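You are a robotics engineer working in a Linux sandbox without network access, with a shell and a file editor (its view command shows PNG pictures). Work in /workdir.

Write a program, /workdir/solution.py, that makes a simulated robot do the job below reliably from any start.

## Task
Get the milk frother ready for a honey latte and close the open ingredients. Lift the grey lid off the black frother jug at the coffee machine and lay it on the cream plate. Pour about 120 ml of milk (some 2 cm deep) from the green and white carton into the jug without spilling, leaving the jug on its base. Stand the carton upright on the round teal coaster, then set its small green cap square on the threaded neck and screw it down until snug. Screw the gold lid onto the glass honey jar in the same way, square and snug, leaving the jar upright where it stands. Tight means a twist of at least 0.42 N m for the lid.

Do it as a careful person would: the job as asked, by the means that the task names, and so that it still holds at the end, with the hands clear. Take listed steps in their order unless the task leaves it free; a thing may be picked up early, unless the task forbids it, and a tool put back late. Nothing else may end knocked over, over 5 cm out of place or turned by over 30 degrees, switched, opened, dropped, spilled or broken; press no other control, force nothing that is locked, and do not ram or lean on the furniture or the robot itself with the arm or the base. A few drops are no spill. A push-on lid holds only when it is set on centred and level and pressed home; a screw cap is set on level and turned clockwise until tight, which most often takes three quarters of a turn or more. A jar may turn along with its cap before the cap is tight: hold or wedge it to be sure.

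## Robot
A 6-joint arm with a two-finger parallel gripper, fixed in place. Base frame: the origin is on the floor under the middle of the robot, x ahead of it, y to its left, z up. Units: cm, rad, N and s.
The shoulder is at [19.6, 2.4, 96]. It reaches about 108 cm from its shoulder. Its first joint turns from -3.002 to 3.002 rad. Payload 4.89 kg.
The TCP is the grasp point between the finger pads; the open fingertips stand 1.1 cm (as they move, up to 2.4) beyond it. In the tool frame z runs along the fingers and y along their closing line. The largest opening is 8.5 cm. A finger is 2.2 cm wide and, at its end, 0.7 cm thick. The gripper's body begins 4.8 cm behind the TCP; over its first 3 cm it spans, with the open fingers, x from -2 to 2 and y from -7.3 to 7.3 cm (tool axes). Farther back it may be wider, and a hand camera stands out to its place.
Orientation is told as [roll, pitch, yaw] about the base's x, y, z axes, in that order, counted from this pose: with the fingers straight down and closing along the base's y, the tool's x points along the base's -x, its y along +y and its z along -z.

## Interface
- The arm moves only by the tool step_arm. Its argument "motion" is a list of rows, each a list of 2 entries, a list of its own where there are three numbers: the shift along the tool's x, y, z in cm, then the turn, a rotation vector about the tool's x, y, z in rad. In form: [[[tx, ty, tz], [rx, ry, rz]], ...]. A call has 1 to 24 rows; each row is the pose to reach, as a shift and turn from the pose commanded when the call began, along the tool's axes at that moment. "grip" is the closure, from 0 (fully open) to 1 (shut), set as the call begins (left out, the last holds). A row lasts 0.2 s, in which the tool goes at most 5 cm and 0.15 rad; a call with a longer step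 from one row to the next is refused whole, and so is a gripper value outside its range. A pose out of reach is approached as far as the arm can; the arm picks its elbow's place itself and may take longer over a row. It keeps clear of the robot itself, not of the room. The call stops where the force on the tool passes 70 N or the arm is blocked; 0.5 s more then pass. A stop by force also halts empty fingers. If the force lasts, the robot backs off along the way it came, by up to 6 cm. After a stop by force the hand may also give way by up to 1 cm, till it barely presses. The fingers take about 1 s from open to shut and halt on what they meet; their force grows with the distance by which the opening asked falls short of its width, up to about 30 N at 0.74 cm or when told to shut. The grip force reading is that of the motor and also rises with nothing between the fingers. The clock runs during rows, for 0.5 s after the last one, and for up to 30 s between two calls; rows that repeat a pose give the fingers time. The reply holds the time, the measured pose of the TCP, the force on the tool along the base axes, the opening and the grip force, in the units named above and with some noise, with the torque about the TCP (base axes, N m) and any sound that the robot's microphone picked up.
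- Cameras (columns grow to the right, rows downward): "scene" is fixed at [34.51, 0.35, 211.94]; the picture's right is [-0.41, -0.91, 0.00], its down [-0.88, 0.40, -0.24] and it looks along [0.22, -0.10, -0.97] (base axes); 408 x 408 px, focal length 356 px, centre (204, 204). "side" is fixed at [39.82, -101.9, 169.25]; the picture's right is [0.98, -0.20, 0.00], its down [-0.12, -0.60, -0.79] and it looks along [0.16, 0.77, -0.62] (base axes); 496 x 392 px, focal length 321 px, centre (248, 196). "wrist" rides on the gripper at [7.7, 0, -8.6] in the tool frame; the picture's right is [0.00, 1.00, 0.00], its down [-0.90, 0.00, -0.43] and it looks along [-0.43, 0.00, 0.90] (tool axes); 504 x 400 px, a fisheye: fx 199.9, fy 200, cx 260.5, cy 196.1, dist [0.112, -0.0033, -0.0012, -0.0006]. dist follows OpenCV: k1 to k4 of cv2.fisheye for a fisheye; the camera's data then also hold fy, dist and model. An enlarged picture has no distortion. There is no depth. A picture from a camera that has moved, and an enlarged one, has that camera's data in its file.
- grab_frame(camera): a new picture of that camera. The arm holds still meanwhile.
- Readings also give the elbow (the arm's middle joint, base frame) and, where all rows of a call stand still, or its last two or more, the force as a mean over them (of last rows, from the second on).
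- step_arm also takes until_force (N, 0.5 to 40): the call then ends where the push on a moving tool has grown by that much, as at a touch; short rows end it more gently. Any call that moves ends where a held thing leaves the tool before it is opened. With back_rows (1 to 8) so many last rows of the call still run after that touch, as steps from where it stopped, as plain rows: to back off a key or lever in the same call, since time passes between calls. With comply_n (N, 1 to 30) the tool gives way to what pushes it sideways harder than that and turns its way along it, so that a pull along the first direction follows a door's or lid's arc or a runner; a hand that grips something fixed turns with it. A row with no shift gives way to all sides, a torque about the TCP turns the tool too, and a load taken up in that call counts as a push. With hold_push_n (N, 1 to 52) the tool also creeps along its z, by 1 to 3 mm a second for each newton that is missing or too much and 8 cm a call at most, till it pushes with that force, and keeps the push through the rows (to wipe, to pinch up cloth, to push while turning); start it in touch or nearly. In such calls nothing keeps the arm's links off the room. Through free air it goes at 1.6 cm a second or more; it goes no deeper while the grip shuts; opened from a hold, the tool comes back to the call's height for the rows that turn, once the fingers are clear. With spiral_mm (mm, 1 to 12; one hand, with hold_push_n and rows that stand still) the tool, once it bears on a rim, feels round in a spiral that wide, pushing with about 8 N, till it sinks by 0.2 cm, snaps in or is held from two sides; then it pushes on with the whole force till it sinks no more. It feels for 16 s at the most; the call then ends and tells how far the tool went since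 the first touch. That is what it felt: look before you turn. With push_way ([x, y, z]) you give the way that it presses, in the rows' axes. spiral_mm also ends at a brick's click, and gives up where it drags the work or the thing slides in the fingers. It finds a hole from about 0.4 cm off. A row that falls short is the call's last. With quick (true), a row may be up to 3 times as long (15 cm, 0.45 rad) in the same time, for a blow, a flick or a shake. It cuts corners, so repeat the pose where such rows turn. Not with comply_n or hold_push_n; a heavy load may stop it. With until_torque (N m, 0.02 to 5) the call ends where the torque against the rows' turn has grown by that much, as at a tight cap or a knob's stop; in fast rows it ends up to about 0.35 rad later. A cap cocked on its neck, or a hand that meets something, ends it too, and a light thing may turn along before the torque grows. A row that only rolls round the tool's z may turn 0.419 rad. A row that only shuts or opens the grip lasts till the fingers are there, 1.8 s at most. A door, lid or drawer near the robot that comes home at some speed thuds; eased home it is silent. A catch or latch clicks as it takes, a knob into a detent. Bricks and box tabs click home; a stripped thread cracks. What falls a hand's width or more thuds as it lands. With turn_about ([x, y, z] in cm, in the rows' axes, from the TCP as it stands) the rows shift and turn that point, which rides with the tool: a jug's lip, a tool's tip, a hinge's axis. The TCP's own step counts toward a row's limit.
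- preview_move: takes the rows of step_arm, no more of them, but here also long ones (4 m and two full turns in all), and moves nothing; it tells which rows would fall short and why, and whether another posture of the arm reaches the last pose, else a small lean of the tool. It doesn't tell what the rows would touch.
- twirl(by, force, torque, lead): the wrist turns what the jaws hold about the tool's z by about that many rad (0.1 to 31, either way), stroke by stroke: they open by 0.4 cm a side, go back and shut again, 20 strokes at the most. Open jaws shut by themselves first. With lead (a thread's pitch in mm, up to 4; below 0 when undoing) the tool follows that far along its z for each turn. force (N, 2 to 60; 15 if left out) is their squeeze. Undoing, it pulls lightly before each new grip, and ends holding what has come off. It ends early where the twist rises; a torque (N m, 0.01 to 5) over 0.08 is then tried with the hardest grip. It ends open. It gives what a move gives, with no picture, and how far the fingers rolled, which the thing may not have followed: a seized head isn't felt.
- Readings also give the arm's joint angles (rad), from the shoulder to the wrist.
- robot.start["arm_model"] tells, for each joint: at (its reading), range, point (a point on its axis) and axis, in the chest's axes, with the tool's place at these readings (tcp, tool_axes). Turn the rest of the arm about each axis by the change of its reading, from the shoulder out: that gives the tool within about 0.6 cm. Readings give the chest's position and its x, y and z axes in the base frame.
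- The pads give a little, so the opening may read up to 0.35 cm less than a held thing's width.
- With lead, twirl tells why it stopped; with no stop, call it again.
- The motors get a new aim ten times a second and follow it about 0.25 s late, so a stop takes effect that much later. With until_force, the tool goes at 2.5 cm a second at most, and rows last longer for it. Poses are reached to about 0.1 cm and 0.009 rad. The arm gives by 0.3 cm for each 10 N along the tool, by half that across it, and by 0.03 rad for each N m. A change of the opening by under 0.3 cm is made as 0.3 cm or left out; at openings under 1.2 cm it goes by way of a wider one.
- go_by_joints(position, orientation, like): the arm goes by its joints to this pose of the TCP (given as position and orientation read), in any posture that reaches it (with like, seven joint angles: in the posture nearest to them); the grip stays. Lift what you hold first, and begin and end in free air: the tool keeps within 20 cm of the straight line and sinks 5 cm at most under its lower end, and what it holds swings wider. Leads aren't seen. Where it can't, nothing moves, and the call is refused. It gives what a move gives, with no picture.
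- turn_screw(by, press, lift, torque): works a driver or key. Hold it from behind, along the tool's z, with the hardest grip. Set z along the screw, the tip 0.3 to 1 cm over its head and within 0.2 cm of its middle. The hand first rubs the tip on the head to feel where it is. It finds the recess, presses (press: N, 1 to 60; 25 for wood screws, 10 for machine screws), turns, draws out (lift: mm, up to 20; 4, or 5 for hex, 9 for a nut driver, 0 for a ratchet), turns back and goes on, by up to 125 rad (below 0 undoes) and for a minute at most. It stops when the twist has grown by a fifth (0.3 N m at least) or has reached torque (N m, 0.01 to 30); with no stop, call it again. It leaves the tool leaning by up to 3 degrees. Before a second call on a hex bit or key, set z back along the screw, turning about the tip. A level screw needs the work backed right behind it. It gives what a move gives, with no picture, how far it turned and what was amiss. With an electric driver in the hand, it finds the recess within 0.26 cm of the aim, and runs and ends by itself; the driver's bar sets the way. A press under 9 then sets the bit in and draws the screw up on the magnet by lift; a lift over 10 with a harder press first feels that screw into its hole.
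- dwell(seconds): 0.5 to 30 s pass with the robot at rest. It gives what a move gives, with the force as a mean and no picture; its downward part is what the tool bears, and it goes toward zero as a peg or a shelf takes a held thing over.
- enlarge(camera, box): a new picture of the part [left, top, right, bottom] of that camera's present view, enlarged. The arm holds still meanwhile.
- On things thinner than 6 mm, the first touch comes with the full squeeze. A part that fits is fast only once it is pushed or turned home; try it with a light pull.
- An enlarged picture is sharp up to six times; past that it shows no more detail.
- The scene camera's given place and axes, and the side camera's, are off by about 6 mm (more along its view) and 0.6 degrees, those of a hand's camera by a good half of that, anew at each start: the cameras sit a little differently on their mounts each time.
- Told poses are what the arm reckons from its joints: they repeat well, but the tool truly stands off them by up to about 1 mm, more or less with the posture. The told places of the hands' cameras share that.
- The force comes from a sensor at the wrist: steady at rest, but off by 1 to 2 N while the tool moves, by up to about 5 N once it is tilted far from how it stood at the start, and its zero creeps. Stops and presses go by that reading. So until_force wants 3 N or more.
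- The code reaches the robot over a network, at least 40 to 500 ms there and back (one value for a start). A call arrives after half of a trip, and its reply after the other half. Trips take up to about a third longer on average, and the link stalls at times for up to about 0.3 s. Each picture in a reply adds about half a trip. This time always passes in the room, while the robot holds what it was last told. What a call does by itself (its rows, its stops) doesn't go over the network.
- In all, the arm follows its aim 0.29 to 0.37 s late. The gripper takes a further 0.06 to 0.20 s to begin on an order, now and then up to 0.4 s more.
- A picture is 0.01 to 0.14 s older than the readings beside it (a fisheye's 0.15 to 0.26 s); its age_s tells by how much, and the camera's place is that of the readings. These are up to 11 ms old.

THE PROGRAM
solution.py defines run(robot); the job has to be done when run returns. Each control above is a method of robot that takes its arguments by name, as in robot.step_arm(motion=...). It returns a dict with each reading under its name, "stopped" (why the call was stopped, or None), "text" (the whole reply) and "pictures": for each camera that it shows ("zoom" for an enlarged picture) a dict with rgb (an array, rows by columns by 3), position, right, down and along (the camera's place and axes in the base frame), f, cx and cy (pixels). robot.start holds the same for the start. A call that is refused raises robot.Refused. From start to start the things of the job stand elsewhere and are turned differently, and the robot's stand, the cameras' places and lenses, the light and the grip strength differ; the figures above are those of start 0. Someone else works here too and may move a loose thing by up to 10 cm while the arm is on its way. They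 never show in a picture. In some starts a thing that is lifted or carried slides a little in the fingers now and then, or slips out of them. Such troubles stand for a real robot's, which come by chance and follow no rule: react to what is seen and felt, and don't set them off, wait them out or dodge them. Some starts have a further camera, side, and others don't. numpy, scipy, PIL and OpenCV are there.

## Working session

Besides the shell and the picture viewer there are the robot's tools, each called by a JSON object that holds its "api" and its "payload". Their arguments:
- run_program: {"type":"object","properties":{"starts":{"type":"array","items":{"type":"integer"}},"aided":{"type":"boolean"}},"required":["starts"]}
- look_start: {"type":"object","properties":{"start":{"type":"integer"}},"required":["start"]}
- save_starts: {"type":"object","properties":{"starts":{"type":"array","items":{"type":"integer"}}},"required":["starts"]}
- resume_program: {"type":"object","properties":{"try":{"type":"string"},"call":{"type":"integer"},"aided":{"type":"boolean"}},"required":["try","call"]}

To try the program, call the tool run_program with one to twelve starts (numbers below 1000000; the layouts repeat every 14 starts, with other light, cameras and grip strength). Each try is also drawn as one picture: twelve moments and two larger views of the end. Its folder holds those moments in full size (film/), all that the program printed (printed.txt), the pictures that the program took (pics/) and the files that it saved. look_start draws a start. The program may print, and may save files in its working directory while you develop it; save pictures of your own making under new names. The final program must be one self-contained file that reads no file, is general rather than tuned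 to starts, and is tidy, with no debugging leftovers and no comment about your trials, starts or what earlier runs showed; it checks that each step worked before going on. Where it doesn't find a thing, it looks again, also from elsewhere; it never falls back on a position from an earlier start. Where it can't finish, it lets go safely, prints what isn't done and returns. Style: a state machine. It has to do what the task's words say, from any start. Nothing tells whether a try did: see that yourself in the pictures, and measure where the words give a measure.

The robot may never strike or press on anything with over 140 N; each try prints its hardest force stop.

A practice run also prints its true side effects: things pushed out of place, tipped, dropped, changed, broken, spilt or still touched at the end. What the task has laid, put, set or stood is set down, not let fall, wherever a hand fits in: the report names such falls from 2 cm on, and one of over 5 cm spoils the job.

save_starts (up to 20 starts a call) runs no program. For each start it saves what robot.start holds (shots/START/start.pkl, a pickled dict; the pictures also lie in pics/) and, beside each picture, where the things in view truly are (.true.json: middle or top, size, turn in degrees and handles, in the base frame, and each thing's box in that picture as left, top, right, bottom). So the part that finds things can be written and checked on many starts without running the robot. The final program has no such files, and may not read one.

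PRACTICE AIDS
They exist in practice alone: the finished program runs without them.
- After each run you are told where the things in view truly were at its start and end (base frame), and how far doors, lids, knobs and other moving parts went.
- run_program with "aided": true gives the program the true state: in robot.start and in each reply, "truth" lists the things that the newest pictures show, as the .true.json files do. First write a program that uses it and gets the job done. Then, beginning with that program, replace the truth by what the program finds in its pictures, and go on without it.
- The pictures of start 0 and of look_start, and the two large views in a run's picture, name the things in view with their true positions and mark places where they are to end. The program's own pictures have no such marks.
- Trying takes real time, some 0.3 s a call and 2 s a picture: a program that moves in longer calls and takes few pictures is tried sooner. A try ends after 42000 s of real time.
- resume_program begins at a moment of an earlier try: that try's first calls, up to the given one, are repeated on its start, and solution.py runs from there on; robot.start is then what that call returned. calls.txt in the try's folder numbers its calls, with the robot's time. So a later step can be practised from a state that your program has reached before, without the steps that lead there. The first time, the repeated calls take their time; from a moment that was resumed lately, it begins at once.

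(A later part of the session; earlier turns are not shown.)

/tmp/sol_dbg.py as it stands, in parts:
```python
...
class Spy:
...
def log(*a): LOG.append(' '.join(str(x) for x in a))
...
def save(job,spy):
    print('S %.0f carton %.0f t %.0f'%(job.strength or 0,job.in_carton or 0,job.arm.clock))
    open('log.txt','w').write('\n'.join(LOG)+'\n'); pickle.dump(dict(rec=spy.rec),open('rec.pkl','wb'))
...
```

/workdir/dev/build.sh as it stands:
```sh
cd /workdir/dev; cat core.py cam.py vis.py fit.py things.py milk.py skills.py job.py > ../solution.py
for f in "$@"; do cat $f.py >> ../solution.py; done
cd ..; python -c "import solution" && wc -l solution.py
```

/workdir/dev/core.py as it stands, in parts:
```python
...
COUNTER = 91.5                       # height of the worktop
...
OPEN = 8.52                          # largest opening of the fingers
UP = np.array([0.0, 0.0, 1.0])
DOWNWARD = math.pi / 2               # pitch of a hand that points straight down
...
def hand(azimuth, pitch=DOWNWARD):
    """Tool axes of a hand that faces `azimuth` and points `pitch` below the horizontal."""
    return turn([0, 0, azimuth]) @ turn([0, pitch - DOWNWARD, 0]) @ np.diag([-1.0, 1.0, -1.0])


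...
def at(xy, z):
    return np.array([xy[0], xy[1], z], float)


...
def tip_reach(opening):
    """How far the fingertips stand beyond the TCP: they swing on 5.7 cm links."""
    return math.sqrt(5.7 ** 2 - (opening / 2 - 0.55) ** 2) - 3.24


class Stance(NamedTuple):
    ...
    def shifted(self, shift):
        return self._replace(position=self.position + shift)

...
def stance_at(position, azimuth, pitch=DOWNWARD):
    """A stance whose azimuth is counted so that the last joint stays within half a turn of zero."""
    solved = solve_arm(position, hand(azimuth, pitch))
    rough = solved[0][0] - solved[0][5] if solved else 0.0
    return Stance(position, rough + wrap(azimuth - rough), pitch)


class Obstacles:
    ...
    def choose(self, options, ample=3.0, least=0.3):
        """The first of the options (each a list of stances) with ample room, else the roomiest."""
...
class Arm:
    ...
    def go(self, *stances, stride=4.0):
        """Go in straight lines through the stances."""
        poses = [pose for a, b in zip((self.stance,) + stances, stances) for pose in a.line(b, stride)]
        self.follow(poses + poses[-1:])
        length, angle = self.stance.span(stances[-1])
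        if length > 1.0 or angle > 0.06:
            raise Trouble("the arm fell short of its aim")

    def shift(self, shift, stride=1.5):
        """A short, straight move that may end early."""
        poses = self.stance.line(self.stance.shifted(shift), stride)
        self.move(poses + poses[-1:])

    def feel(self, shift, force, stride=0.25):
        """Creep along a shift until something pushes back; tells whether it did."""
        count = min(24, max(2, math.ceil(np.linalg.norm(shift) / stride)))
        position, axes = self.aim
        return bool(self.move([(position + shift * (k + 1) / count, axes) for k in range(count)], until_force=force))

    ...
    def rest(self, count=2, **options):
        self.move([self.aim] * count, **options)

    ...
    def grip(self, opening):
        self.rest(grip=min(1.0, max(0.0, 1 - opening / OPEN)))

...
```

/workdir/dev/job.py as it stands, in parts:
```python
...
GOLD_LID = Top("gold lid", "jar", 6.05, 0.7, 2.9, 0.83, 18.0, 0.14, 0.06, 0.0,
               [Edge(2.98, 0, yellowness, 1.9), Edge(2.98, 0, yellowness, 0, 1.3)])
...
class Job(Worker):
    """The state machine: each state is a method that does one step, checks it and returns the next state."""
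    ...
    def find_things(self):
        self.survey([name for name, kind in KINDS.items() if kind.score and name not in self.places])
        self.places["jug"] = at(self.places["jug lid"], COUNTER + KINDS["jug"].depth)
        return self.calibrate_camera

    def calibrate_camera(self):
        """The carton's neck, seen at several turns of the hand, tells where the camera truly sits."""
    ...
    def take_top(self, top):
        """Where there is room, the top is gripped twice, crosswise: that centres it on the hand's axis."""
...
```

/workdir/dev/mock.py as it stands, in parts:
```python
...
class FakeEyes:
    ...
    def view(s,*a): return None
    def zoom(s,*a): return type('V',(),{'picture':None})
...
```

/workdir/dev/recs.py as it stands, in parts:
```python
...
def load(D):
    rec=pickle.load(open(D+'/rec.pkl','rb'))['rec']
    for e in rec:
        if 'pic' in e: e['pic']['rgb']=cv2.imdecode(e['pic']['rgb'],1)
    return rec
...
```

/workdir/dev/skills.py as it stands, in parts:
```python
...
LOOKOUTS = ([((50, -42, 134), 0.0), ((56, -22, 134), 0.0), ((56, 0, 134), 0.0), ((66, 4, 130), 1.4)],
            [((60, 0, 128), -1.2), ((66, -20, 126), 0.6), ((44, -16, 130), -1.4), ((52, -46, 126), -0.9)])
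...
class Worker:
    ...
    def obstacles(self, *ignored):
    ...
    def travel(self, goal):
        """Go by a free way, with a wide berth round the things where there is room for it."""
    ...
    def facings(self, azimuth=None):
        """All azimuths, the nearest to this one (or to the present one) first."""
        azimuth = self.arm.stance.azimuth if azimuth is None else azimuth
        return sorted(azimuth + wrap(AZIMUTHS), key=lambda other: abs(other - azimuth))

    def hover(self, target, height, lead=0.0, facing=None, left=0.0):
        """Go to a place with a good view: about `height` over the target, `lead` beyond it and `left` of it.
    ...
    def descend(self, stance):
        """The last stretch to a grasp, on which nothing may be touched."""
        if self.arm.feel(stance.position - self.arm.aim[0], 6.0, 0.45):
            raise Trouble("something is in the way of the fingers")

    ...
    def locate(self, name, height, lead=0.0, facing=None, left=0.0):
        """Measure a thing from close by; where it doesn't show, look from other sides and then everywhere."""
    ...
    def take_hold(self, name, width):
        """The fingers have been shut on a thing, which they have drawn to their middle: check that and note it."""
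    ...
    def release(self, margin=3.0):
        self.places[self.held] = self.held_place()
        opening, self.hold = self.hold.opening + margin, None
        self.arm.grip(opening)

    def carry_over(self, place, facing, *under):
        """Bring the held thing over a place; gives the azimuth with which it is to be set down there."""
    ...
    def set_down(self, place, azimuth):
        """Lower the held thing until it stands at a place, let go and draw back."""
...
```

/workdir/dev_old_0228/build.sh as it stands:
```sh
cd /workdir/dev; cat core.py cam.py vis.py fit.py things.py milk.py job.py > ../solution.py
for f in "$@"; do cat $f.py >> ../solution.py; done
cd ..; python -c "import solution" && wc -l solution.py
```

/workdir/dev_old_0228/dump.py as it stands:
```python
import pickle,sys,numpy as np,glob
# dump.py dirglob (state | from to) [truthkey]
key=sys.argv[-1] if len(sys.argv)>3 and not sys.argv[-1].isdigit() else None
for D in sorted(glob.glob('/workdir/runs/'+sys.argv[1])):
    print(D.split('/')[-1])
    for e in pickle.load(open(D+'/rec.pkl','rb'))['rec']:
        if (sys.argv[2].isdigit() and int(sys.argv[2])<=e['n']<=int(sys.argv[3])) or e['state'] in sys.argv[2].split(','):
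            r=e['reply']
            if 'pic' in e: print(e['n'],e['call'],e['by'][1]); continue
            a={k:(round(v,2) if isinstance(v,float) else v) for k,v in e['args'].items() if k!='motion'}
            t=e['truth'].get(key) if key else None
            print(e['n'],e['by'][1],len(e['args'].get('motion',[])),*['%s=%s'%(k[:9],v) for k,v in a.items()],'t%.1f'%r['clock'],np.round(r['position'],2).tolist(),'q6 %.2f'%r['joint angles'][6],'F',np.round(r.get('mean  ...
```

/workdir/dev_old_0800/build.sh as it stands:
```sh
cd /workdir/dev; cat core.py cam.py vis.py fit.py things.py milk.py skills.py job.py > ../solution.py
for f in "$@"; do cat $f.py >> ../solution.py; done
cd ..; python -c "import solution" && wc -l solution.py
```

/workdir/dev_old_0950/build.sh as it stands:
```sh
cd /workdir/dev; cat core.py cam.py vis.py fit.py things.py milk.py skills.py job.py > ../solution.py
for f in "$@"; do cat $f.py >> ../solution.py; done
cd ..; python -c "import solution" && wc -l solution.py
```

{"api": "run_program", "payload": {"starts": [70,72,75,79,81,84], "aided": true}}

```text
start 70: the program ran to its end; ended at 47 s after 28 calls; force stops 0; side effects: none; picture: runs/031_start70/film.png
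truly, at the start (base frame, cm): frother lid middle [72.0, 19.2, 118.0], turned 0.0 degrees; side plate middle [82.9, -35.3, 92.6], turned 76.0 degrees; milk carton middle [56.1, -22.1, 103.1], turned 87.0 degrees; frother jug middle [72.0, 19.2, 110.5], turned 0.0 degrees; coaster middle [44.7, -56.6, 91.9], turned 118.0 degrees; preserve jar middle [80.0, -14.9, 96.4], turned -137.0 degrees
truly, at the end (base frame, cm): frother lid middle [72.0, 19.2, 118.0], turned 0.0 degrees; side plate middle [82.9, -35.3, 92.6], turned 76.0 degrees; milk carton middle [56.1, -22.1, 103.1], turned 87.0 degrees; frother jug middle [72.0, 19.2, 110.5], turned 0.0 degrees; coaster middle [44.7, -56.6, 91.9], turned 118.0 degrees; preserve jar middle [80.0, -14.9, 96.4], turned -137.0 degrees; lid middle [50.0, -30.0, 92.0], turned 0.0 degrees; lid middle [48.0, 0.0, 92.2], turned 0.0 degrees
truly, parts that move: coffee machine lid turns from 0 (shut) to 80 (open) degrees: -0 at the start, -0 to -0 on the way, -0 at the end; brew button slides from 0 (shut) to 2 (open) mm: -0 at the start, -0 to -0 on the way, -0 at the end; cup size dial turns from -50 (shut) to 50 (open) degrees: -0 at the start, -0 to -0 on the way, -0 at the end
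CRASH up cap Trouble('there is no room for the hand')
S 30 carton 0 t 46

start 72: the program ran to its end; ended at 176 s after 93 calls; force stops 0; side effects: none; picture: runs/031_start72/film.png
truly, at the start (base frame, cm): frother lid middle [67.0, 19.2, 118.0], turned 0.0 degrees; side plate middle [71.5, -45.6, 92.6], turned 20.0 degrees; milk carton middle [57.6, -25.4, 103.1], turned -173.0 degrees; frother jug middle [67.0, 19.2, 110.5], turned 0.0 degrees; coaster middle [40.9, -55.6, 91.9], turned 88.0 degrees; preserve jar middle [81.8, -3.4, 96.4], turned -148.0 degrees
truly, at the end (base frame, cm): 
truly, parts that move: coffee machine lid turns from 0 (shut) to 80 (open) degrees: -0 at the start, -0 to -0 on the way, -0 at the end; brew button slides from 0 (shut) to 2 (open) mm: -0 at the start, -0 to -0 on the way, -0 at the end; cup size dial turns from -50 (shut) to 50 (open) degrees: -0 at the start, -0 to -0 on the way, -0 at the end; coffee corner top drawer slides from 0 (shut) to 420 (open) mm: 0 at the start, 0 to 0 on the way, 0 at the end; pod drawer slides from 0 (shut) to 240 (open) mm: 0.1 at the start, 0.1 to 0.1 on the way, 0.1 at the end; frother button slides from 0 (shut) to 2 (open) mm: -0 at the start, -0 to -0 on the way, -0 at the end
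cap [ 46.  -36.   92.5] ([46.1, -35.8, 92.0], [2.7, 2.7, 1.1], None)
CRASH up gold lid Trouble('the fingers missed the gold lid')
S 30 carton 0 t 176

start 75: the program ran to its end; ended at 164 s after 88 calls; force stops 0; side effects: none; picture: runs/031_start75/film.png
truly, at the start (base frame, cm): frother lid middle [77.0, 24.2, 118.0], turned 0.0 degrees; side plate middle [82.7, -41.9, 92.6], turned -126.0 degrees; milk carton middle [65.5, -21.8, 103.1], turned -19.0 degrees; frother jug middle [77.0, 24.2, 110.5], turned 0.0 degrees; coaster middle [43.3, -61.4, 91.9], turned -6.0 degrees; preserve jar middle [65.6, 1.9, 96.4], turned 131.0 degrees
truly, at the end (base frame, cm): frother lid middle [77.0, 24.2, 118.0], turned 0.0 degrees; side plate middle [82.7, -41.9, 92.6], turned -126.0 degrees; milk carton middle [65.5, -21.8, 103.1], turned -19.0 degrees; frother jug middle [77.0, 24.2, 110.5], turned 0.0 degrees; coaster middle [43.3, -61.4, 91.9], turned -6.0 degrees; preserve jar middle [65.6, 1.9, 96.4], turned 131.0 degrees; lid middle [46.6, -5.0, 92.2], turned 20.0 degrees; wash program dial middle [38.7, -17.0, 82.7], turned to -90.0 degrees (shut -90.0, open 45.0); lid middle [53.1, -29.0, 92.0], turned 55.0 degrees; coffee corner top drawer middle [60.8, 25.1, 75.5], slid to 0.0 (shut 0.0, open 42.0); milk frother base middle [77.0, 24.2, 102.0], turned -90.0 degrees
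truly, parts that move: coffee machine lid turns from 0 (shut) to 80 (open) degrees: -0 at the start, -0 to -0 on the way, -0 at the end; cup size dial turns from -50 (shut) to 50 (open) degrees: -0 at the start, -0 to -0 on the way, -0 at the end; wash program dial turns from -90 (shut) to 45 (open) degrees: -90 at the start, -90 to -90 on the way, -90 at the end; coffee corner top drawer slides from 0 (shut) to 420 (open) mm: 0 at the start, 0 to 0 on the way, 0 at the end; pod drawer slides from 0 (shut) to 240 (open) mm: 0.1 at the start, 0.1 to 0.1 on the way, 0.1 at the end; frother button slides from 0 (shut) to 2 (open) mm: -0 at the start, -0 to -0 on the way, -0 at the end
cap [ 53.  -29.   92.5] ([53.1, -29.0, 92.0], [2.7, 2.7, 1.1], None)
CRASH up gold lid Trouble('the fingers missed the gold lid')
S 30 carton 0 t 164

start 79: the program ran to its end; ended at 187 s after 97 calls; force stops 0; side effects: none; picture: runs/031_start79/film.png
truly, at the start (base frame, cm): frother lid middle [72.0, 19.2, 118.0], turned 0.0 degrees; side plate middle [85.0, -38.1, 92.6], turned 43.0 degrees; milk carton middle [58.3, -15.9, 103.1], turned -106.0 degrees; frother jug middle [72.0, 19.2, 110.5], turned 0.0 degrees; coaster middle [45.3, -41.8, 91.9], turned -23.0 degrees; preserve jar middle [61.9, 3.4, 96.4], turned 85.0 degrees; flower pitcher middle [52.9, 35.2, 164.8], turned -25.0 degrees; coffee machine lid middle [73.1, 32.8, 128.4], turned to -0.0 degrees (shut 0.0, open 80.0); coffee machine plug middle [68.5, 41.7, 123.5], turned 0.0 degrees
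truly, at the end (base frame, cm): 
truly, parts that move: coffee machine lid turns from 0 (shut) to 80 (open) degrees: -0 at the start, -0 to -0 on the way, -0 at the end; brew button slides from 0 (shut) to 2 (open) mm: -0 at the start, -0 to -0 on the way, -0 at the end; cup size dial turns from -50 (shut) to 50 (open) degrees: -0 at the start, -0 to -0 on the way, -0 at the end; wash program dial turns from -90 (shut) to 45 (open) degrees: -90 at the start, -90 to -90 on the way, -90 at the end
cap [ 46.  -29.   92.5] ([45.9, -29.0, 92.2], [2.7, 2.7, 1.1], None)
CRASH up gold lid Trouble('the fingers missed the gold lid')
S 30 carton 0 t 186

start 81: the program ran to its end; ended at 187 s after 97 calls; force stops 0; side effects: none; picture: runs/031_start81/film.png
truly, at the start (base frame, cm): frother lid middle [72.0, 24.2, 118.0], turned 0.0 degrees; side plate middle [84.9, -35.7, 92.6], turned -30.0 degrees; milk carton middle [77.6, -16.6, 103.1], turned -127.0 degrees; frother jug middle [72.0, 24.2, 110.5], turned 0.0 degrees; coaster middle [52.4, -44.1, 91.9], turned 154.0 degrees; preserve jar middle [61.7, 1.9, 96.4], turned 35.0 degrees
truly, at the end (base frame, cm): 
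truly, parts that move: coffee machine lid turns from 0 (shut) to 80 (open) degrees: -0 at the start, -0 to -0 on the way, -0 at the end; brew button slides from 0 (shut) to 2 (open) mm: -0 at the start, -0 to -0 on the way, -0 at the end; cup size dial turns from -50 (shut) to 50 (open) degrees: -0 at the start, -0 to -0 on the way, -0 at the end; wash program dial turns from -90 (shut) to 45 (open) degrees: -90 at the start, -90 to -90 on the way, -90 at the end; coffee corner top drawer slides from 0 (shut) to 420 (open) mm: 0 at the start, 0 to 0 on the way, 0 at the end; pod drawer slides from 0 (shut) to 240 (open) mm: 0.1 at the start, 0.1 to 0.1 on the way, 0.1 at the end; frother button slides from 0 (shut) to 2 (open) mm: -0 at the start, -0 to -0 on the way, -0 at the end
cap [ 53.  -22.   92.5] ([53.0, -22.0, 92.0], [2.7, 2.7, 1.1], None)
CRASH up gold lid Trouble('the fingers missed the gold lid')
S 30 carton 0 t 187

start 84: the program ran to its end; ended at 43 s after 21 calls; force stops 0; side effects: none; picture: runs/031_start84/film.png
truly, at the start (base frame, cm): frother lid middle [72.0, 19.2, 118.0], turned 0.0 degrees; side plate middle [82.9, -35.3, 92.6], turned 76.0 degrees; milk carton middle [56.1, -22.1, 103.1], turned 87.0 degrees; frother jug middle [72.0, 19.2, 110.5], turned 0.0 degrees; coaster middle [44.7, -56.6, 91.9], turned 118.0 degrees; preserve jar middle [80.0, -14.9, 96.4], turned -137.0 degrees
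truly, at the end (base frame, cm): frother lid middle [72.0, 19.2, 118.0], turned 0.0 degrees; side plate middle [82.9, -35.3, 92.6], turned 76.0 degrees; milk carton middle [56.1, -22.1, 103.1], turned 87.0 degrees; frother jug middle [72.0, 19.2, 110.5], turned 0.0 degrees; coaster middle [44.7, -56.6, 91.9], turned 118.0 degrees; preserve jar middle [80.0, -14.9, 96.4], turned -137.0 degrees; lid middle [50.0, -30.0, 92.0], turned 0.0 degrees; lid middle [48.0, 0.0, 92.2], turned 0.0 degrees
truly, parts that move: coffee machine lid turns from 0 (shut) to 80 (open) degrees: -0 at the start, -0 to -0 on the way, -0 at the end; brew button slides from 0 (shut) to 2 (open) mm: -0 at the start, -0 to -0 on the way, -0 at the end; cup size dial turns from -50 (shut) to 50 (open) degrees: -0 at the start, -0 to -0 on the way, -0 at the end; pod drawer slides from 0 (shut) to 240 (open) mm: 0.1 at the start, 0.1 to 0.1 on the way, 0.1 at the end
CRASH up cap Trouble('there is no room for the hand')
S 30 carton 0 t 42
```

```bash
cd /workdir/dev && cat dump.py; for s in 72 75 79; do echo == $s; python - <<EOF
import pickle,numpy as np
rec=pickle.load(open('/workdir/runs/031_start$s/rec.pkl','rb'))['rec']
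for e in rec:
    if 'turn_over' in e['by'] and e['state'].endswith('lid') or ($s==79 and 'turn_over' in e['by']):
        r=e['reply']; k='gold' if e['state'].endswith('lid') else 'cap'; t=e['truth'][k]
        if e['by'][1] in('travel','carry_over') or e['by'][2] in ('travel',): continue
        print(e['n'],e['by'][1:3],r.get('position'),np.round(r.get('orientation',[]),2),r.get('width'),r.get('grip_force'),r.get('wrist_force'),(r.get('stopped') or '')[:30], (t['centre'],t['size']) if 'pic' in e else '')
EOF
done 2>&1 | cut -c1-200
```

```text
import pickle,sys,numpy as np,glob,re
# dump.py dirglob (state | from to) [truthkey]
key=sys.argv[-1] if len(sys.argv)>3 and not sys.argv[-1].isdigit() else None
J=lambda v,n=2:' '.join(('%.'+str(n)+'f')%x for x in v)
for D in sorted(glob.glob('/workdir/runs/'+sys.argv[1])):
    print(D.split('/')[-1])
    for e in pickle.load(open(D+'/rec.pkl','rb'))['rec']:
        if (sys.argv[2].isdigit() and int(sys.argv[2])<=e['n']<=int(sys.argv[3])) or e['state'] in sys.argv[2].split(','):
            r=e['reply']
            if 'pic' in e: print(e['n'],'pic',e['by'][1]); continue
            a={k:(round(float(v),2)) for k,v in e['args'].items() if k!='motion'}
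            t=e['truth'].get(key) if key else None; h=e['snap'].get('hold')
            st=re.sub(r'stopped in row (\d+): (the )?(\w+ \w+).*',r'STOP\1 \3',r['stopped'] or '')[:40]
            print(e['n'],e['by'][1],len(e['args'].get('motion',[])),*['%s=%s'%(k.split('_')[-1] if k[0]=='u' else k[:4],v) for k,v in a.items()],'t%.1f'%r['clock'],'|',J(r['position']),'q%.2f'%r['joint angles'][6],'F',J(r.get('mean force',r['wrist_force']),1),'T%.2f'%r['torque'][2],'w%.2f g%.0f'%(r['width'],r['grip_force']),'d%.2f'%h['drop'] if h else '',st,r.get('sound',''),'| %s y%d t%d'%(J(t['centre'],1),t['yaw'],t['tilt']) if t else '')
== 72
76 ['go', 'set_down'] [46.03, -1.01, 97.19] [0.   0.   0.34] 6.12 40.5 [0.3, -0.2, -0.7]  
77 ['feel', 'set_down'] [45.96, -0.97, 93.69] [0.   0.   0.34] 6.12 40.4 [0.3, -0.5, 0.4] stopped in row 17: the force o 
78 ['grip', 'release'] [45.95, -0.96, 93.7] [0.   0.   0.34] 8.47 0.0 [0.2, -0.5, 0.0]  
79 ['shift', 'back_off'] [45.99, -0.96, 101.71] [0.   0.   0.34] 8.47 0.1 [-0.1, -0.3, -0.8]  
81 ['go', 'turn_over'] [45.35, -1.23, 94.85] [ 0.   -0.79  0.33] 8.47 0.0 [0.8, 1.4, -1.8]  
82 ['feel', 'descend'] [45.3, -1.25, 93.86] [ 0.   -0.79  0.33] 8.47 0.1 [1.0, 1.1, -1.9]  
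83 ['grip', 'turn_over'] [45.3, -1.25, 93.87] [ 0.   -0.79  0.33] 6.12 40.8 [1.0, 1.4, -1.2]  
84 ['take_hold', 'turn_over'] None [] None None None  ([46.0, -0.9, 92.3], [6.1, 6.1, 1.5])
85 ['go', 'turn_over'] [47.53, -0.46, 97.84] [-0.    0.79  0.34] 6.08 38.7 [-1.2, -1.6, 2.1]  
86 ['go', 'turn_over'] [47.54, -0.48, 96.5] [-0.    0.79  0.34] 6.08 38.5 [-1.2, -1.6, 2.2]  
87 ['feel', 'turn_over'] [47.57, -0.46, 95.09] [-0.    0.79  0.34] 6.08 39.0 [-1.0, -1.8, 1.9] stopped in row 12: the force o 
88 ['grip', 'release'] [47.58, -0.46, 95.09] [-0.    0.79  0.34] 7.64 0.1 [-0.8, -1.7, 1.6]  
89 ['shift', 'turn_over'] [47.54, -0.47, 96.09] [-0.    0.79  0.34] 7.64 0.1 [-1.1, -1.5, 0.9]  
90 ['go', 'turn_over'] [44.79, -1.47, 96.57] [-0.   -0.79  0.34] 7.64 0.1 [1.4, 1.3, -1.8]  
91 ['feel', 'descend'] [44.77, -1.47, 95.52] [-0.   -0.79  0.34] 7.64 0.0 [0.8, 1.6, -1.9]  
92 ['grip', 'turn_over'] [44.77, -1.47, 95.52] [-0.   -0.79  0.34] 0.0 34.3 [0.9, 1.3, -1.7]  
93 ['grip', 'take_hold'] [44.77, -1.47, 95.52] [-0.   -0.79  0.34] 8.51 0.1 [1.2, 1.7, -1.8]  
== 75
71 ['go', 'set_down'] [45.99, -1.0, 97.25] [-0.   0.  -1.3] 6.04 37.3 [0.2, 0.5, -0.1]  
72 ['feel', 'set_down'] [46.01, -1.0, 93.74] [-0.   0.  -1.3] 6.04 37.6 [0.2, 0.3, 0.6] stopped in row 16: the force o 
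73 ['grip', 'release'] [46.01, -1.0, 93.74] [-0.   0.  -1.3] 8.52 0.0 [0.3, 0.1, 0.2]  
74 ['shift', 'back_off'] [46.01, -1.02, 101.75] [ 0.    0.01 -1.3 ] 8.52 0.1 [0.2, 0.0, -1.0]  
76 ['go', 'turn_over'] [45.8, -0.28, 94.83] [ 0.   -0.79 -1.3 ] 8.52 0.1 [0.4, -1.8, -0.5]  
77 ['feel', 'descend'] [45.78, -0.32, 93.92] [ 0.   -0.79 -1.3 ] 8.52 0.1 [0.0, -1.5, -0.7]  
78 ['grip', 'turn_over'] [45.77, -0.31, 93.89] [ 0.   -0.79 -1.3 ] 6.04 37.0 [0.1, -1.5, -0.3]  
79 ['take_hold', 'turn_over'] None [] None None None  ([46.0, -1.0, 92.3], [6.1, 6.1, 1.5])
80 ['go', 'turn_over'] [46.49, -2.55, 97.79] [ 0.    0.79 -1.3 ] 6.04 37.0 [1.4, 3.0, 1.1]  
81 ['go', 'turn_over'] [46.44, -2.54, 96.48] [-0.    0.79 -1.3 ] 6.04 37.2 [1.1, 2.7, 1.7]  
82 ['feel', 'turn_over'] [46.41, -2.54, 95.31] [-0.    0.79 -1.3 ] 6.04 37.6 [1.4, 2.4, 1.1] stopped in row 11: the force o 
83 ['grip', 'release'] [46.41, -2.54, 95.31] [-0.    0.79 -1.3 ] 7.52 0.0 [1.5, 2.6, 0.5]  
84 ['shift', 'turn_over'] [46.45, -2.55, 96.29] [-0.    0.79 -1.3 ] 7.52 0.0 [1.5, 2.9, 0.4]  
85 ['go', 'turn_over'] [45.66, 0.26, 96.57] [ 0.   -0.79 -1.3 ] 7.52 0.0 [-0.6, -1.7, -1.1]  
86 ['feel', 'descend'] [45.7, 0.15, 95.5] [ 0.   -0.79 -1.3 ] 7.52 0.1 [-0.2, -1.1, -0.6]  
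87 ['grip', 'turn_over'] [45.7, 0.16, 95.5] [ 0.   -0.79 -1.3 ] 0.0 30.2 [-0.3, -1.2, -0.6]  
88 ['grip', 'take_hold'] [45.7, 0.16, 95.5] [ 0.   -0.79 -1.3 ] 8.52 0.1 [-0.2, -1.2, -0.4]  
== 79
34 ['go', 'set_down'] [46.01, -28.97, 97.58] [-0.    0.   -0.27] 2.67 36.2 [0.4, -0.4, -0.2]  
35 ['feel', 'set_down'] [46.04, -28.98, 94.12] [-0.    0.   -0.27] 2.67 36.1 [0.5, 0.1, 0.4] stopped in row 17: the force o 
36 ['grip', 'release'] [46.04, -28.98, 94.12] [-0.    0.   -0.27] 5.67 0.0 [0.5, 0.1, 0.4]  
37 ['shift', 'back_off'] [45.99, -29.02, 102.12] [ 0.   -0.   -0.27] 5.67 0.1 [0.2, 0.3, -0.6]  
39 ['go', 'turn_over'] [44.92, -28.66, 95.27] [ 0.   -0.79 -0.28] 5.67 0.0 [0.2, -1.0, 0.5]  
40 ['feel', 'descend'] [44.92, -28.67, 94.2] [ 0.01 -0.78 -0.28] 5.67 0.1 [0.2, -0.7, 0.3]  
41 ['grip', 'turn_over'] [44.92, -28.67, 94.2] [ 0.01 -0.78 -0.28] 2.67 36.0 [0.2, -0.6, 0.7]  
42 ['take_hold', 'turn_over'] None [] None None None  ([46.0, -29.0, 92.1], [2.7, 2.7, 1.1])
43 ['go', 'turn_over'] [48.17, -29.65, 96.49] [ 0.    0.78 -0.27] 2.67 36.4 [-0.4, 1.1, -0.8]  
44 ['go', 'turn_over'] [48.18, -29.65, 95.21] [ 0.    0.78 -0.27] 2.67 35.8 [0.2, 0.6, -0.4]  
45 ['feel', 'turn_over'] [48.17, -29.59, 94.02] [ 0.    0.78 -0.27] 2.67 36.0 [0.1, 1.4, 0.0] stopped in row 11: the force o 
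46 ['grip', 'release'] [48.18, -29.59, 94.02] [-0.    0.79 -0.28] 4.2 0.0 [0.0, 1.2, 0.0]  
47 ['shift', 'turn_over'] [48.16, -29.58, 95.0] [ 0.    0.79 -0.27] 4.2 0.1 [0.3, 0.8, -0.9]  
48 ['go', 'turn_over'] [44.41, -28.58, 95.23] [-0.   -0.78 -0.28] 4.2 0.1 [0.4, -0.7, -0.1]  
49 ['feel', 'descend'] [44.39, -28.57, 94.25] [-0.   -0.78 -0.28] 4.2 0.1 [0.1, -1.0, 0.2]  
50 ['grip', 'turn_over'] [44.39, -28.56, 94.25] [-0.   -0.78 -0.28] 2.64 35.5 [0.1, -0.8, 0.6]  
51 ['take_hold', 'turn_over'] None [] None None None  ([46.1, -29.1, 92.9], [2.7, 2.7, 1.1])
52 ['go', 'turn_over'] [47.32, -29.41, 96.61] [-0.    0.79 -0.27] 2.64 35.6 [0.0, 0.9, -0.4]  
53 ['go', 'turn_over'] [47.33, -29.39, 94.84] [-0.    0.79 -0.27] 2.64 35.7 [0.5, 1.0, 0.1]  
54 ['feel', 'turn_over'] [47.34, -29.39, 93.97] [-0.    0.79 -0.27] 2.64 35.6 [0.4, 1.3, 0.2] stopped in row 9: the force on 
55 ['grip', 'release'] [47.34, -29.39, 93.97] [-0.    0.79 -0.27] 4.17 0.0 [0.1, 1.1, -0.4]  
56 ['shift', 'turn_over'] [47.3, -29.41, 94.97] [-0.    0.79 -0.27] 4.17 0.0 [-0.1, 1.2, -1.4]  
57 ['shift', 'back_off'] [52.72, -30.92, 100.63] [-0.    0.79 -0.27] 4.17 0.1 [0.0, 0.9, -0.9]  
80 ['go', 'set_down'] [46.03, -0.97, 97.24] [ 0.   -0.    1.29] 6.03 35.2 [0.5, -0.2, 0.4]  
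81 ['feel', 'set_down'] [46.03, -0.97, 93.77] [ 0.   -0.    1.29] 6.03 35.9 [0.3, 0.1, 0.2] stopped in row 16: the force o 
82 ['grip', 'release'] [46.03, -0.97, 93.77] [ 0.   -0.    1.29] 8.52 0.1 [0.4, -0.1, 0.1]  
83 ['shift', 'back_off'] [45.99, -0.95, 101.77] [-0.   -0.    1.29] 8.52 0.1 [0.1, 0.0, -0.6]  
85 ['go', 'turn_over'] [45.77, -1.73, 94.9] [ 0.   -0.78  1.29] 8.52 0.0 [1.1, -0.7, 1.2]  
86 ['feel', 'descend'] [45.78, -1.75, 93.9] [ 0.   -0.78  1.29] 8.52 0.0 [1.3, -0.9, 1.3]  
87 ['grip', 'turn_over'] [45.78, -1.75, 93.85] [ 0.   -0.78  1.29] 6.03 35.2 [1.3, -1.2, 1.0]  
88 ['take_hold', 'turn_over'] None [] None None None  ([48.0, 0.0, 92.2], [6.1, 6.1, 1.5])
89 ['go', 'turn_over'] [46.44, 0.58, 97.77] [-0.    0.78  1.29] 6.03 35.2 [-0.9, 0.5, -0.9]  
90 ['go', 'turn_over'] [46.44, 0.58, 96.45] [-0.    0.78  1.29] 6.03 34.9 [-0.8, 0.5, -0.1]  
91 ['feel', 'turn_over'] [46.46, 0.58, 95.39] [-0.    0.78  1.29] 6.03 35.1 [-0.6, 0.6, -0.2] stopped in row 11: the force o 
92 ['grip', 'release'] [46.46, 0.57, 95.39] [-0.    0.78  1.29] 7.53 0.2 [-0.5, 0.3, -0.6]  
93 ['shift', 'turn_over'] [46.46, 0.57, 96.38] [0.   0.78 1.3 ] 7.53 0.0 [-0.9, 0.4, -1.3]  
94 ['go', 'turn_over'] [45.67, -2.23, 96.53] [ 0.   -0.78  1.28] 7.53 0.0 [1.3, -0.3, 1.2]  
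95 ['feel', 'descend'] [45.66, -2.22, 95.54] [ 0.   -0.78  1.28] 7.53 0.0 [1.7, -1.0, 0.9]  
96 ['grip', 'turn_over'] [45.66, -2.22, 95.54] [ 0.   -0.78  1.28] 0.0 29.4 [1.6, -1.1, 1.3]  
97 ['grip', 'take_hold'] [45.66, -2.22, 95.54] [ 0.   -0.78  1.28] 8.52 0.0 [1.4, -0.9, 1.1]  
```

```bash
cd /workdir/dev && ls ../runs/031_start75/pics ../runs/031_start75/film | tr '\n' ' '; python - <<'EOF'
import pickle,numpy as np,cv2
ims=[]
for s in (72,75,79,81):
    rec=pickle.load(open('/workdir/runs/031_start%d/rec.pkl'%s,'rb'))['rec']
    for e in rec:
        if 'pic' in e and e['call']=='enlarge' and (e['state']=='look cap' or (e['state']=='up cap' and e['by'][1]=='take_hold')):
            im=cv2.resize(cv2.imdecode(e['pic']['rgb'],1)[...,::-1],(200,200),interpolation=cv2.INTER_AREA).copy()
            cv2.putText(im,'%d %d'%(s,e['n']),(2,12),0,0.4,(0,0,255),1); ims.append((s,im))
rows=[[im for t,im in ims if t==s][-5:] for s in (72,75,79,81)]
cv2.imwrite('m.png',np.vstack([np.hstack(r) for r in rows]))
EOF
```

```text
../runs/031_start75/film: 00_0s.png 01_13s.png 02_29s.png 03_45s.png 04_57s.png 05_72s.png 06_91s.png 07_103s.png 08_115s.png 09_130s.png 10_147s.png 11_164s.png  ../runs/031_start75/pics: 000_scene.json 000_scene.png 000_side.json 000_side.png 000_wrist.json 000_wrist.png 002_wrist.json 002_wrist.png 005_wrist.json 005_wrist.png 007_wrist.json 007_wrist.png 010_wrist.json 010_wrist.png 012_wrist.json 012_wrist.png 013_zoom.json 013_zoom.png 016_zoom.json 016_zoom.png 018_zoom.json 018_zoom.png 021_zoom.json 021_zoom.png 024_wrist.json 024_wrist.png 025_zoom.json 025_zoom.png 029_zoom.json 029_zoom.png 033_zoom.json 033_zoom.png 047_zoom.json 047_zoom.png 059_zoom.json 059_zoom.png 070_wrist.json 070_wrist.png 071_zoom.json 071_zoom.png 073_wrist.json 073_wrist.png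 074_zoom.json 074_zoom.png 078_wrist.json 078_wrist.png 079_zoom.json 079_zoom.png 082_zoom.json 082_zoom.png 085_zoom.json 085_zoom.png 099_zoom.json 099_zoom.png 
```

View /workdir/dev/m.png

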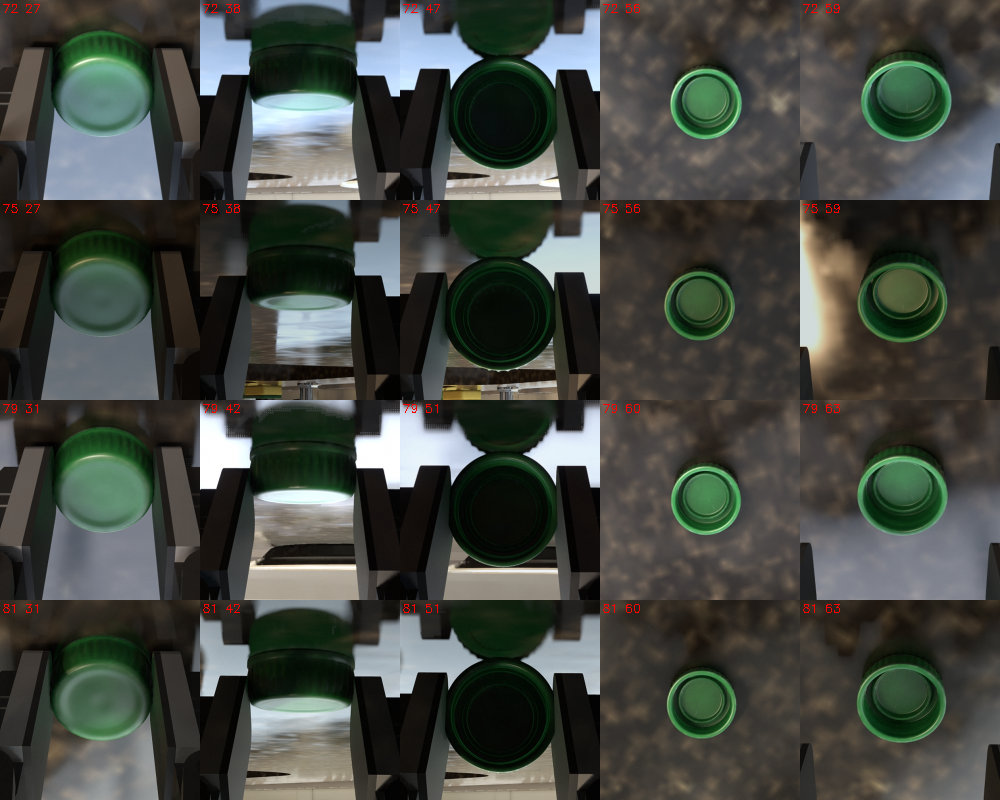

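```bash
cd /workdir/dev && cat > flip.py <<'EOF'


def flip_test(job):
    arm=job.arm; spy=arm.robot
    job.find_things(); job.calibrate_camera(); job.strength=30
    def tr(n='gold'): 
        job.eyes.view(); t=spy.truth[n]; return '%s t%d'%(t['centre'],t['tilt'])
    def true_place():
        t=spy.truth['gold']; return at(t['centre'],COUNTER+1.5)
    top=GOLD_LID
    def swing(p0,p1,beyond=0.2,over=0.5):
        p0,p1=math.radians(p0),math.radians(p1)
        spot=at(job.places['gold lid'],COUNTER)
        corner=np.array([1.1 if p0<DOWNWARD else -1.1,0,tip_reach(top.width)])
        middle=corner+hand(0,p0).T@[beyond if p0<DOWNWARD else -beyond,0,over]
        a,b,c,d=job.obstacles('gold lid').choose([stance_at(spot+h*UP-hand(az,p)@middle,az,p) for h,p in((0.75,p0),(5.5,p0),(5.5,p1),(3.1,p1))] for az in job.facings())
        arm.grip(OPEN); job.travel(a.shifted(5*UP)); arm.go(a.shifted(1.5*UP)); job.descend(a); arm.grip(0); job.take_hold('gold lid',top.width)
        arm.go(b,c,d.shifted(1.2*UP),stride=1.5); arm.feel(-2.2*UP,4,0.15)
        s='%d>%d az%.1f dz%.2f '%(math.degrees(p0),math.degrees(p1),a.azimuth,arm.position[2]-d.position[2])+tr(); job.release(1.5); s+=' > '+tr(); arm.rest(5); s+=' > '+tr()
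        print(s); arm.shift(6*UP); job.places['gold lid']=true_place()
        job.hover(job.places['gold lid'],8); job.eyes.view(); job.places['gold lid']=true_place()
    def fetch():
        job.take_top(top); place=np.array([50.0,-2,COUNTER+1.5]); job.set_down(place,job.carry_over(place,None))
    def look():
        spy.state='look gold lid'
        for h in (20,6):
            job.hover(job.places[top.name],h); job.eyes.view(); job.eyes.zoom(job.places[top.name],1.1*top.width/2+1.5)
        spy.state='survey'
        for position, azimuth in LOOKOUTS[0]:
            job.travel(stance_at(np.array(position, float), azimuth)); job.eyes.view()
        spy.state='flip'
    job.locate('gold lid',10)
    swing(45,135); look()
    for p0,p1 in ((45,135),(45,148),(148,40)):
        if spy.truth['gold']['tilt']<100 and p0!=45 or p1==148 and spy.truth['gold']['tilt']<100: swing(45,135)
        swing(p0,p1)
def run(robot):
    spy=Spy(robot); job=Job(spy); spy.job=job
    try: flip_test(job)
    except Exception as e: log(traceback.format_exc()); print('CRASH',spy.state,repr(e))
    save(job,spy)
EOF
sh build.sh debug flip
```

```text
1695 solution.py
```

{"api": "run_program", "payload": {"starts": [72,79,84], "aided": true}}

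```text
start 72: the program ran to its end; ended at 169 s after 103 calls; force stops 0; side effects: none; picture: runs/032_start72/film.png
truly, at the start (base frame, cm): frother lid middle [67.0, 19.2, 118.0], turned 0.0 degrees; side plate middle [71.5, -45.6, 92.6], turned 20.0 degrees; milk carton middle [57.6, -25.4, 103.1], turned -173.0 degrees; frother jug middle [67.0, 19.2, 110.5], turned 0.0 degrees; coaster middle [40.9, -55.6, 91.9], turned 88.0 degrees; preserve jar middle [81.8, -3.4, 96.4], turned -148.0 degrees
truly, at the end (base frame, cm): 
truly, parts that move: coffee machine lid turns from 0 (shut) to 80 (open) degrees: -0 at the start, -0 to -0 on the way, -0 at the end; brew button slides from 0 (shut) to 2 (open) mm: -0 at the start, -0 to -0 on the way, -0 at the end; cup size dial turns from -50 (shut) to 50 (open) degrees: -0 at the start, -0 to -0 on the way, -0 at the end; coffee corner top drawer slides from 0 (shut) to 420 (open) mm: 0 at the start, 0 to 0 on the way, 0 at the end; pod drawer slides from 0 (shut) to 240 (open) mm: 0.1 at the start, 0.1 to 0.1 on the way, 0.1 at the end; frother button slides from 0 (shut) to 2 (open) mm: -0 at the start, -0 to -0 on the way, -0 at the end
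45>135 az-2.8 dz0.02 [43.0, 0.0, 94.7] t90 > [42.8, -0.5, 94.6] t98 > [39.6, -1.5, 92.2] t180
45>135 az1.4 dz-0.20 [39.1, -5.4, 92.2] t180 > [39.1, -5.4, 92.2] t180 > [39.1, -5.4, 92.2] t180
45>148 az1.2 dz-0.03 [39.0, -5.4, 94.6] t77 > [38.2, -9.4, 92.2] t180 > [38.2, -9.4, 92.2] t180
148>40 az1.0 dz0.10 [38.2, -9.3, 94.6] t72 > [38.2, -9.3, 94.6] t72 > [38.2, -9.3, 94.6] t72
S 30 carton 0 t 169

start 79: the program ran to its end; ended at 211 s after 121 calls; force stops 0; side effects: none; picture: runs/032_start79/film.png
truly, at the start (base frame, cm): frother lid middle [72.0, 19.2, 118.0], turned 0.0 degrees; side plate middle [85.0, -38.1, 92.6], turned 43.0 degrees; milk carton middle [58.3, -15.9, 103.1], turned -106.0 degrees; frother jug middle [72.0, 19.2, 110.5], turned 0.0 degrees; coaster middle [45.3, -41.8, 91.9], turned -23.0 degrees; preserve jar middle [61.9, 3.4, 96.4], turned 85.0 degrees; flower pitcher middle [52.9, 35.2, 164.8], turned -25.0 degrees; coffee machine lid middle [73.1, 32.8, 128.4], turned to -0.0 degrees (shut 0.0, open 80.0); coffee machine plug middle [68.5, 41.7, 123.5], turned 0.0 degrees
truly, at the end (base frame, cm): 
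truly, parts that move: coffee machine lid turns from 0 (shut) to 80 (open) degrees: -0 at the start, -0 to -0 on the way, -0 at the end; brew button slides from 0 (shut) to 2 (open) mm: -0 at the start, -0 to -0 on the way, -0 at the end; cup size dial turns from -50 (shut) to 50 (open) degrees: -0 at the start, -0 to -0 on the way, -0 at the end; wash program dial turns from -90 (shut) to 45 (open) degrees: -90 at the start, -90 to -90 on the way, -90 at the end; coffee corner top drawer slides from 0 (shut) to 420 (open) mm: 0 at the start, 0 to 0 on the way, 0 at the end; pod drawer slides from 0 (shut) to 240 (open) mm: 0.1 at the start, 0.1 to 0.1 on the way, 0.1 at the end; frother button slides from 0 (shut) to 2 (open) mm: -0 at the start, -0 to -0 on the way, -0 at the end
45>135 az-1.8 dz0.03 [48.0, 0.0, 94.6] t90 > [48.6, -0.1, 94.5] t90 > [48.3, -0.1, 94.6] t90
45>135 az1.4 dz-1.04 [48.7, 2.2, 93.5] t5 > [48.5, 2.3, 92.2] t0 > [48.5, 2.3, 92.2] t0
45>135 az1.4 dz-0.01 [48.5, 2.3, 94.6] t90 > [48.3, 6.2, 92.2] t180 > [48.3, 6.2, 92.2] t180
45>148 az1.4 dz0.03 [48.2, 6.1, 94.6] t77 > [48.2, 2.6, 92.3] t180 > [48.2, 2.6, 92.2] t180
148>40 az-1.7 dz0.09 [48.2, 2.5, 94.6] t72 > [48.2, 2.5, 94.6] t72 > [48.2, 2.5, 94.6] t72
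S 30 carton 0 t 211

start 84: the program ran to its end; ended at 247 s after 120 calls; force stops 0; side effects: none; picture: runs/032_start84/film.png
truly, at the start (base frame, cm): frother lid middle [72.0, 19.2, 118.0], turned 0.0 degrees; side plate middle [82.9, -35.3, 92.6], turned 76.0 degrees; milk carton middle [56.1, -22.1, 103.1], turned 87.0 degrees; frother jug middle [72.0, 19.2, 110.5], turned 0.0 degrees; coaster middle [44.7, -56.6, 91.9], turned 118.0 degrees; preserve jar middle [80.0, -14.9, 96.4], turned -137.0 degrees
truly, at the end (base frame, cm): 
truly, parts that move: coffee machine lid turns from 0 (shut) to 80 (open) degrees: -0 at the start, -0 to -0 on the way, -0 at the end; brew button slides from 0 (shut) to 2 (open) mm: -0 at the start, -0 to -0 on the way, -0 at the end; cup size dial turns from -50 (shut) to 50 (open) degrees: -0 at the start, -0 to -0 on the way, -0 at the end; pod drawer slides from 0 (shut) to 240 (open) mm: 0.1 at the start, 0.1 to 0.1 on the way, 0.1 at the end; coffee corner top drawer slides from 0 (shut) to 420 (open) mm: 0 at the start, 0 to 0 on the way, 0 at the end; frother button slides from 0 (shut) to 2 (open) mm: -0 at the start, -0 to -0 on the way, -0 at the end
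45>135 az-2.8 dz-0.01 [48.0, 0.0, 94.6] t90 > [48.3, -0.7, 94.5] t89 > [48.3, -0.7, 94.5] t89
45>135 az1.4 dz0.02 [45.1, -2.5, 94.5] t90 > [45.6, -2.6, 94.6] t90 > [45.6, -2.6, 94.6] t90
45>135 az1.4 dz-1.03 [46.1, -0.3, 93.5] t0 > [46.4, -0.4, 92.2] t0 > [46.4, -0.4, 92.2] t0
45>148 az1.2 dz0.13 [46.5, -0.5, 94.6] t103 > [47.4, 2.3, 92.2] t180 > [47.4, 2.3, 92.2] t180
148>40 az1.2 dz0.07 [47.4, 2.3, 94.6] t72 > [47.4, 2.3, 94.6] t72 > [47.4, 2.3, 94.6] t72
S 30 carton 0 t 246
```

```bash
cd /workdir/dev && python - <<'EOF'
import pickle,numpy as np,cv2
ims=[]
for s in (72,79,84):
    rec=pickle.load(open('/workdir/runs/032_start%d/rec.pkl'%s,'rb'))['rec']
    P=[e for e in rec if 'pic' in e]
    print(s,[(e['truth']['gold']['centre'],e['truth']['gold']['tilt']) for e in P[-2:]])
    L=[e for e in P if e['state']=='look gold lid' and e['call']=='enlarge']+P[-4:-1:1][:2]+P[-1:]
    ims.append(np.hstack([cv2.resize(cv2.imdecode(e['pic']['rgb'],1)[...,::-1],(260,220),interpolation=cv2.INTER_AREA) for e in L]))
cv2.imwrite('m.png',np.vstack(ims))
EOF
```

```text
72 [([38.2, -9.3, 94.6], 72), ([38.2, -9.3, 94.6], 72)]
79 [([48.2, 2.5, 94.6], 72), ([48.2, 2.5, 94.6], 72)]
84 [([47.4, 2.3, 94.6], 72), ([47.4, 2.3, 94.6], 72)]
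```

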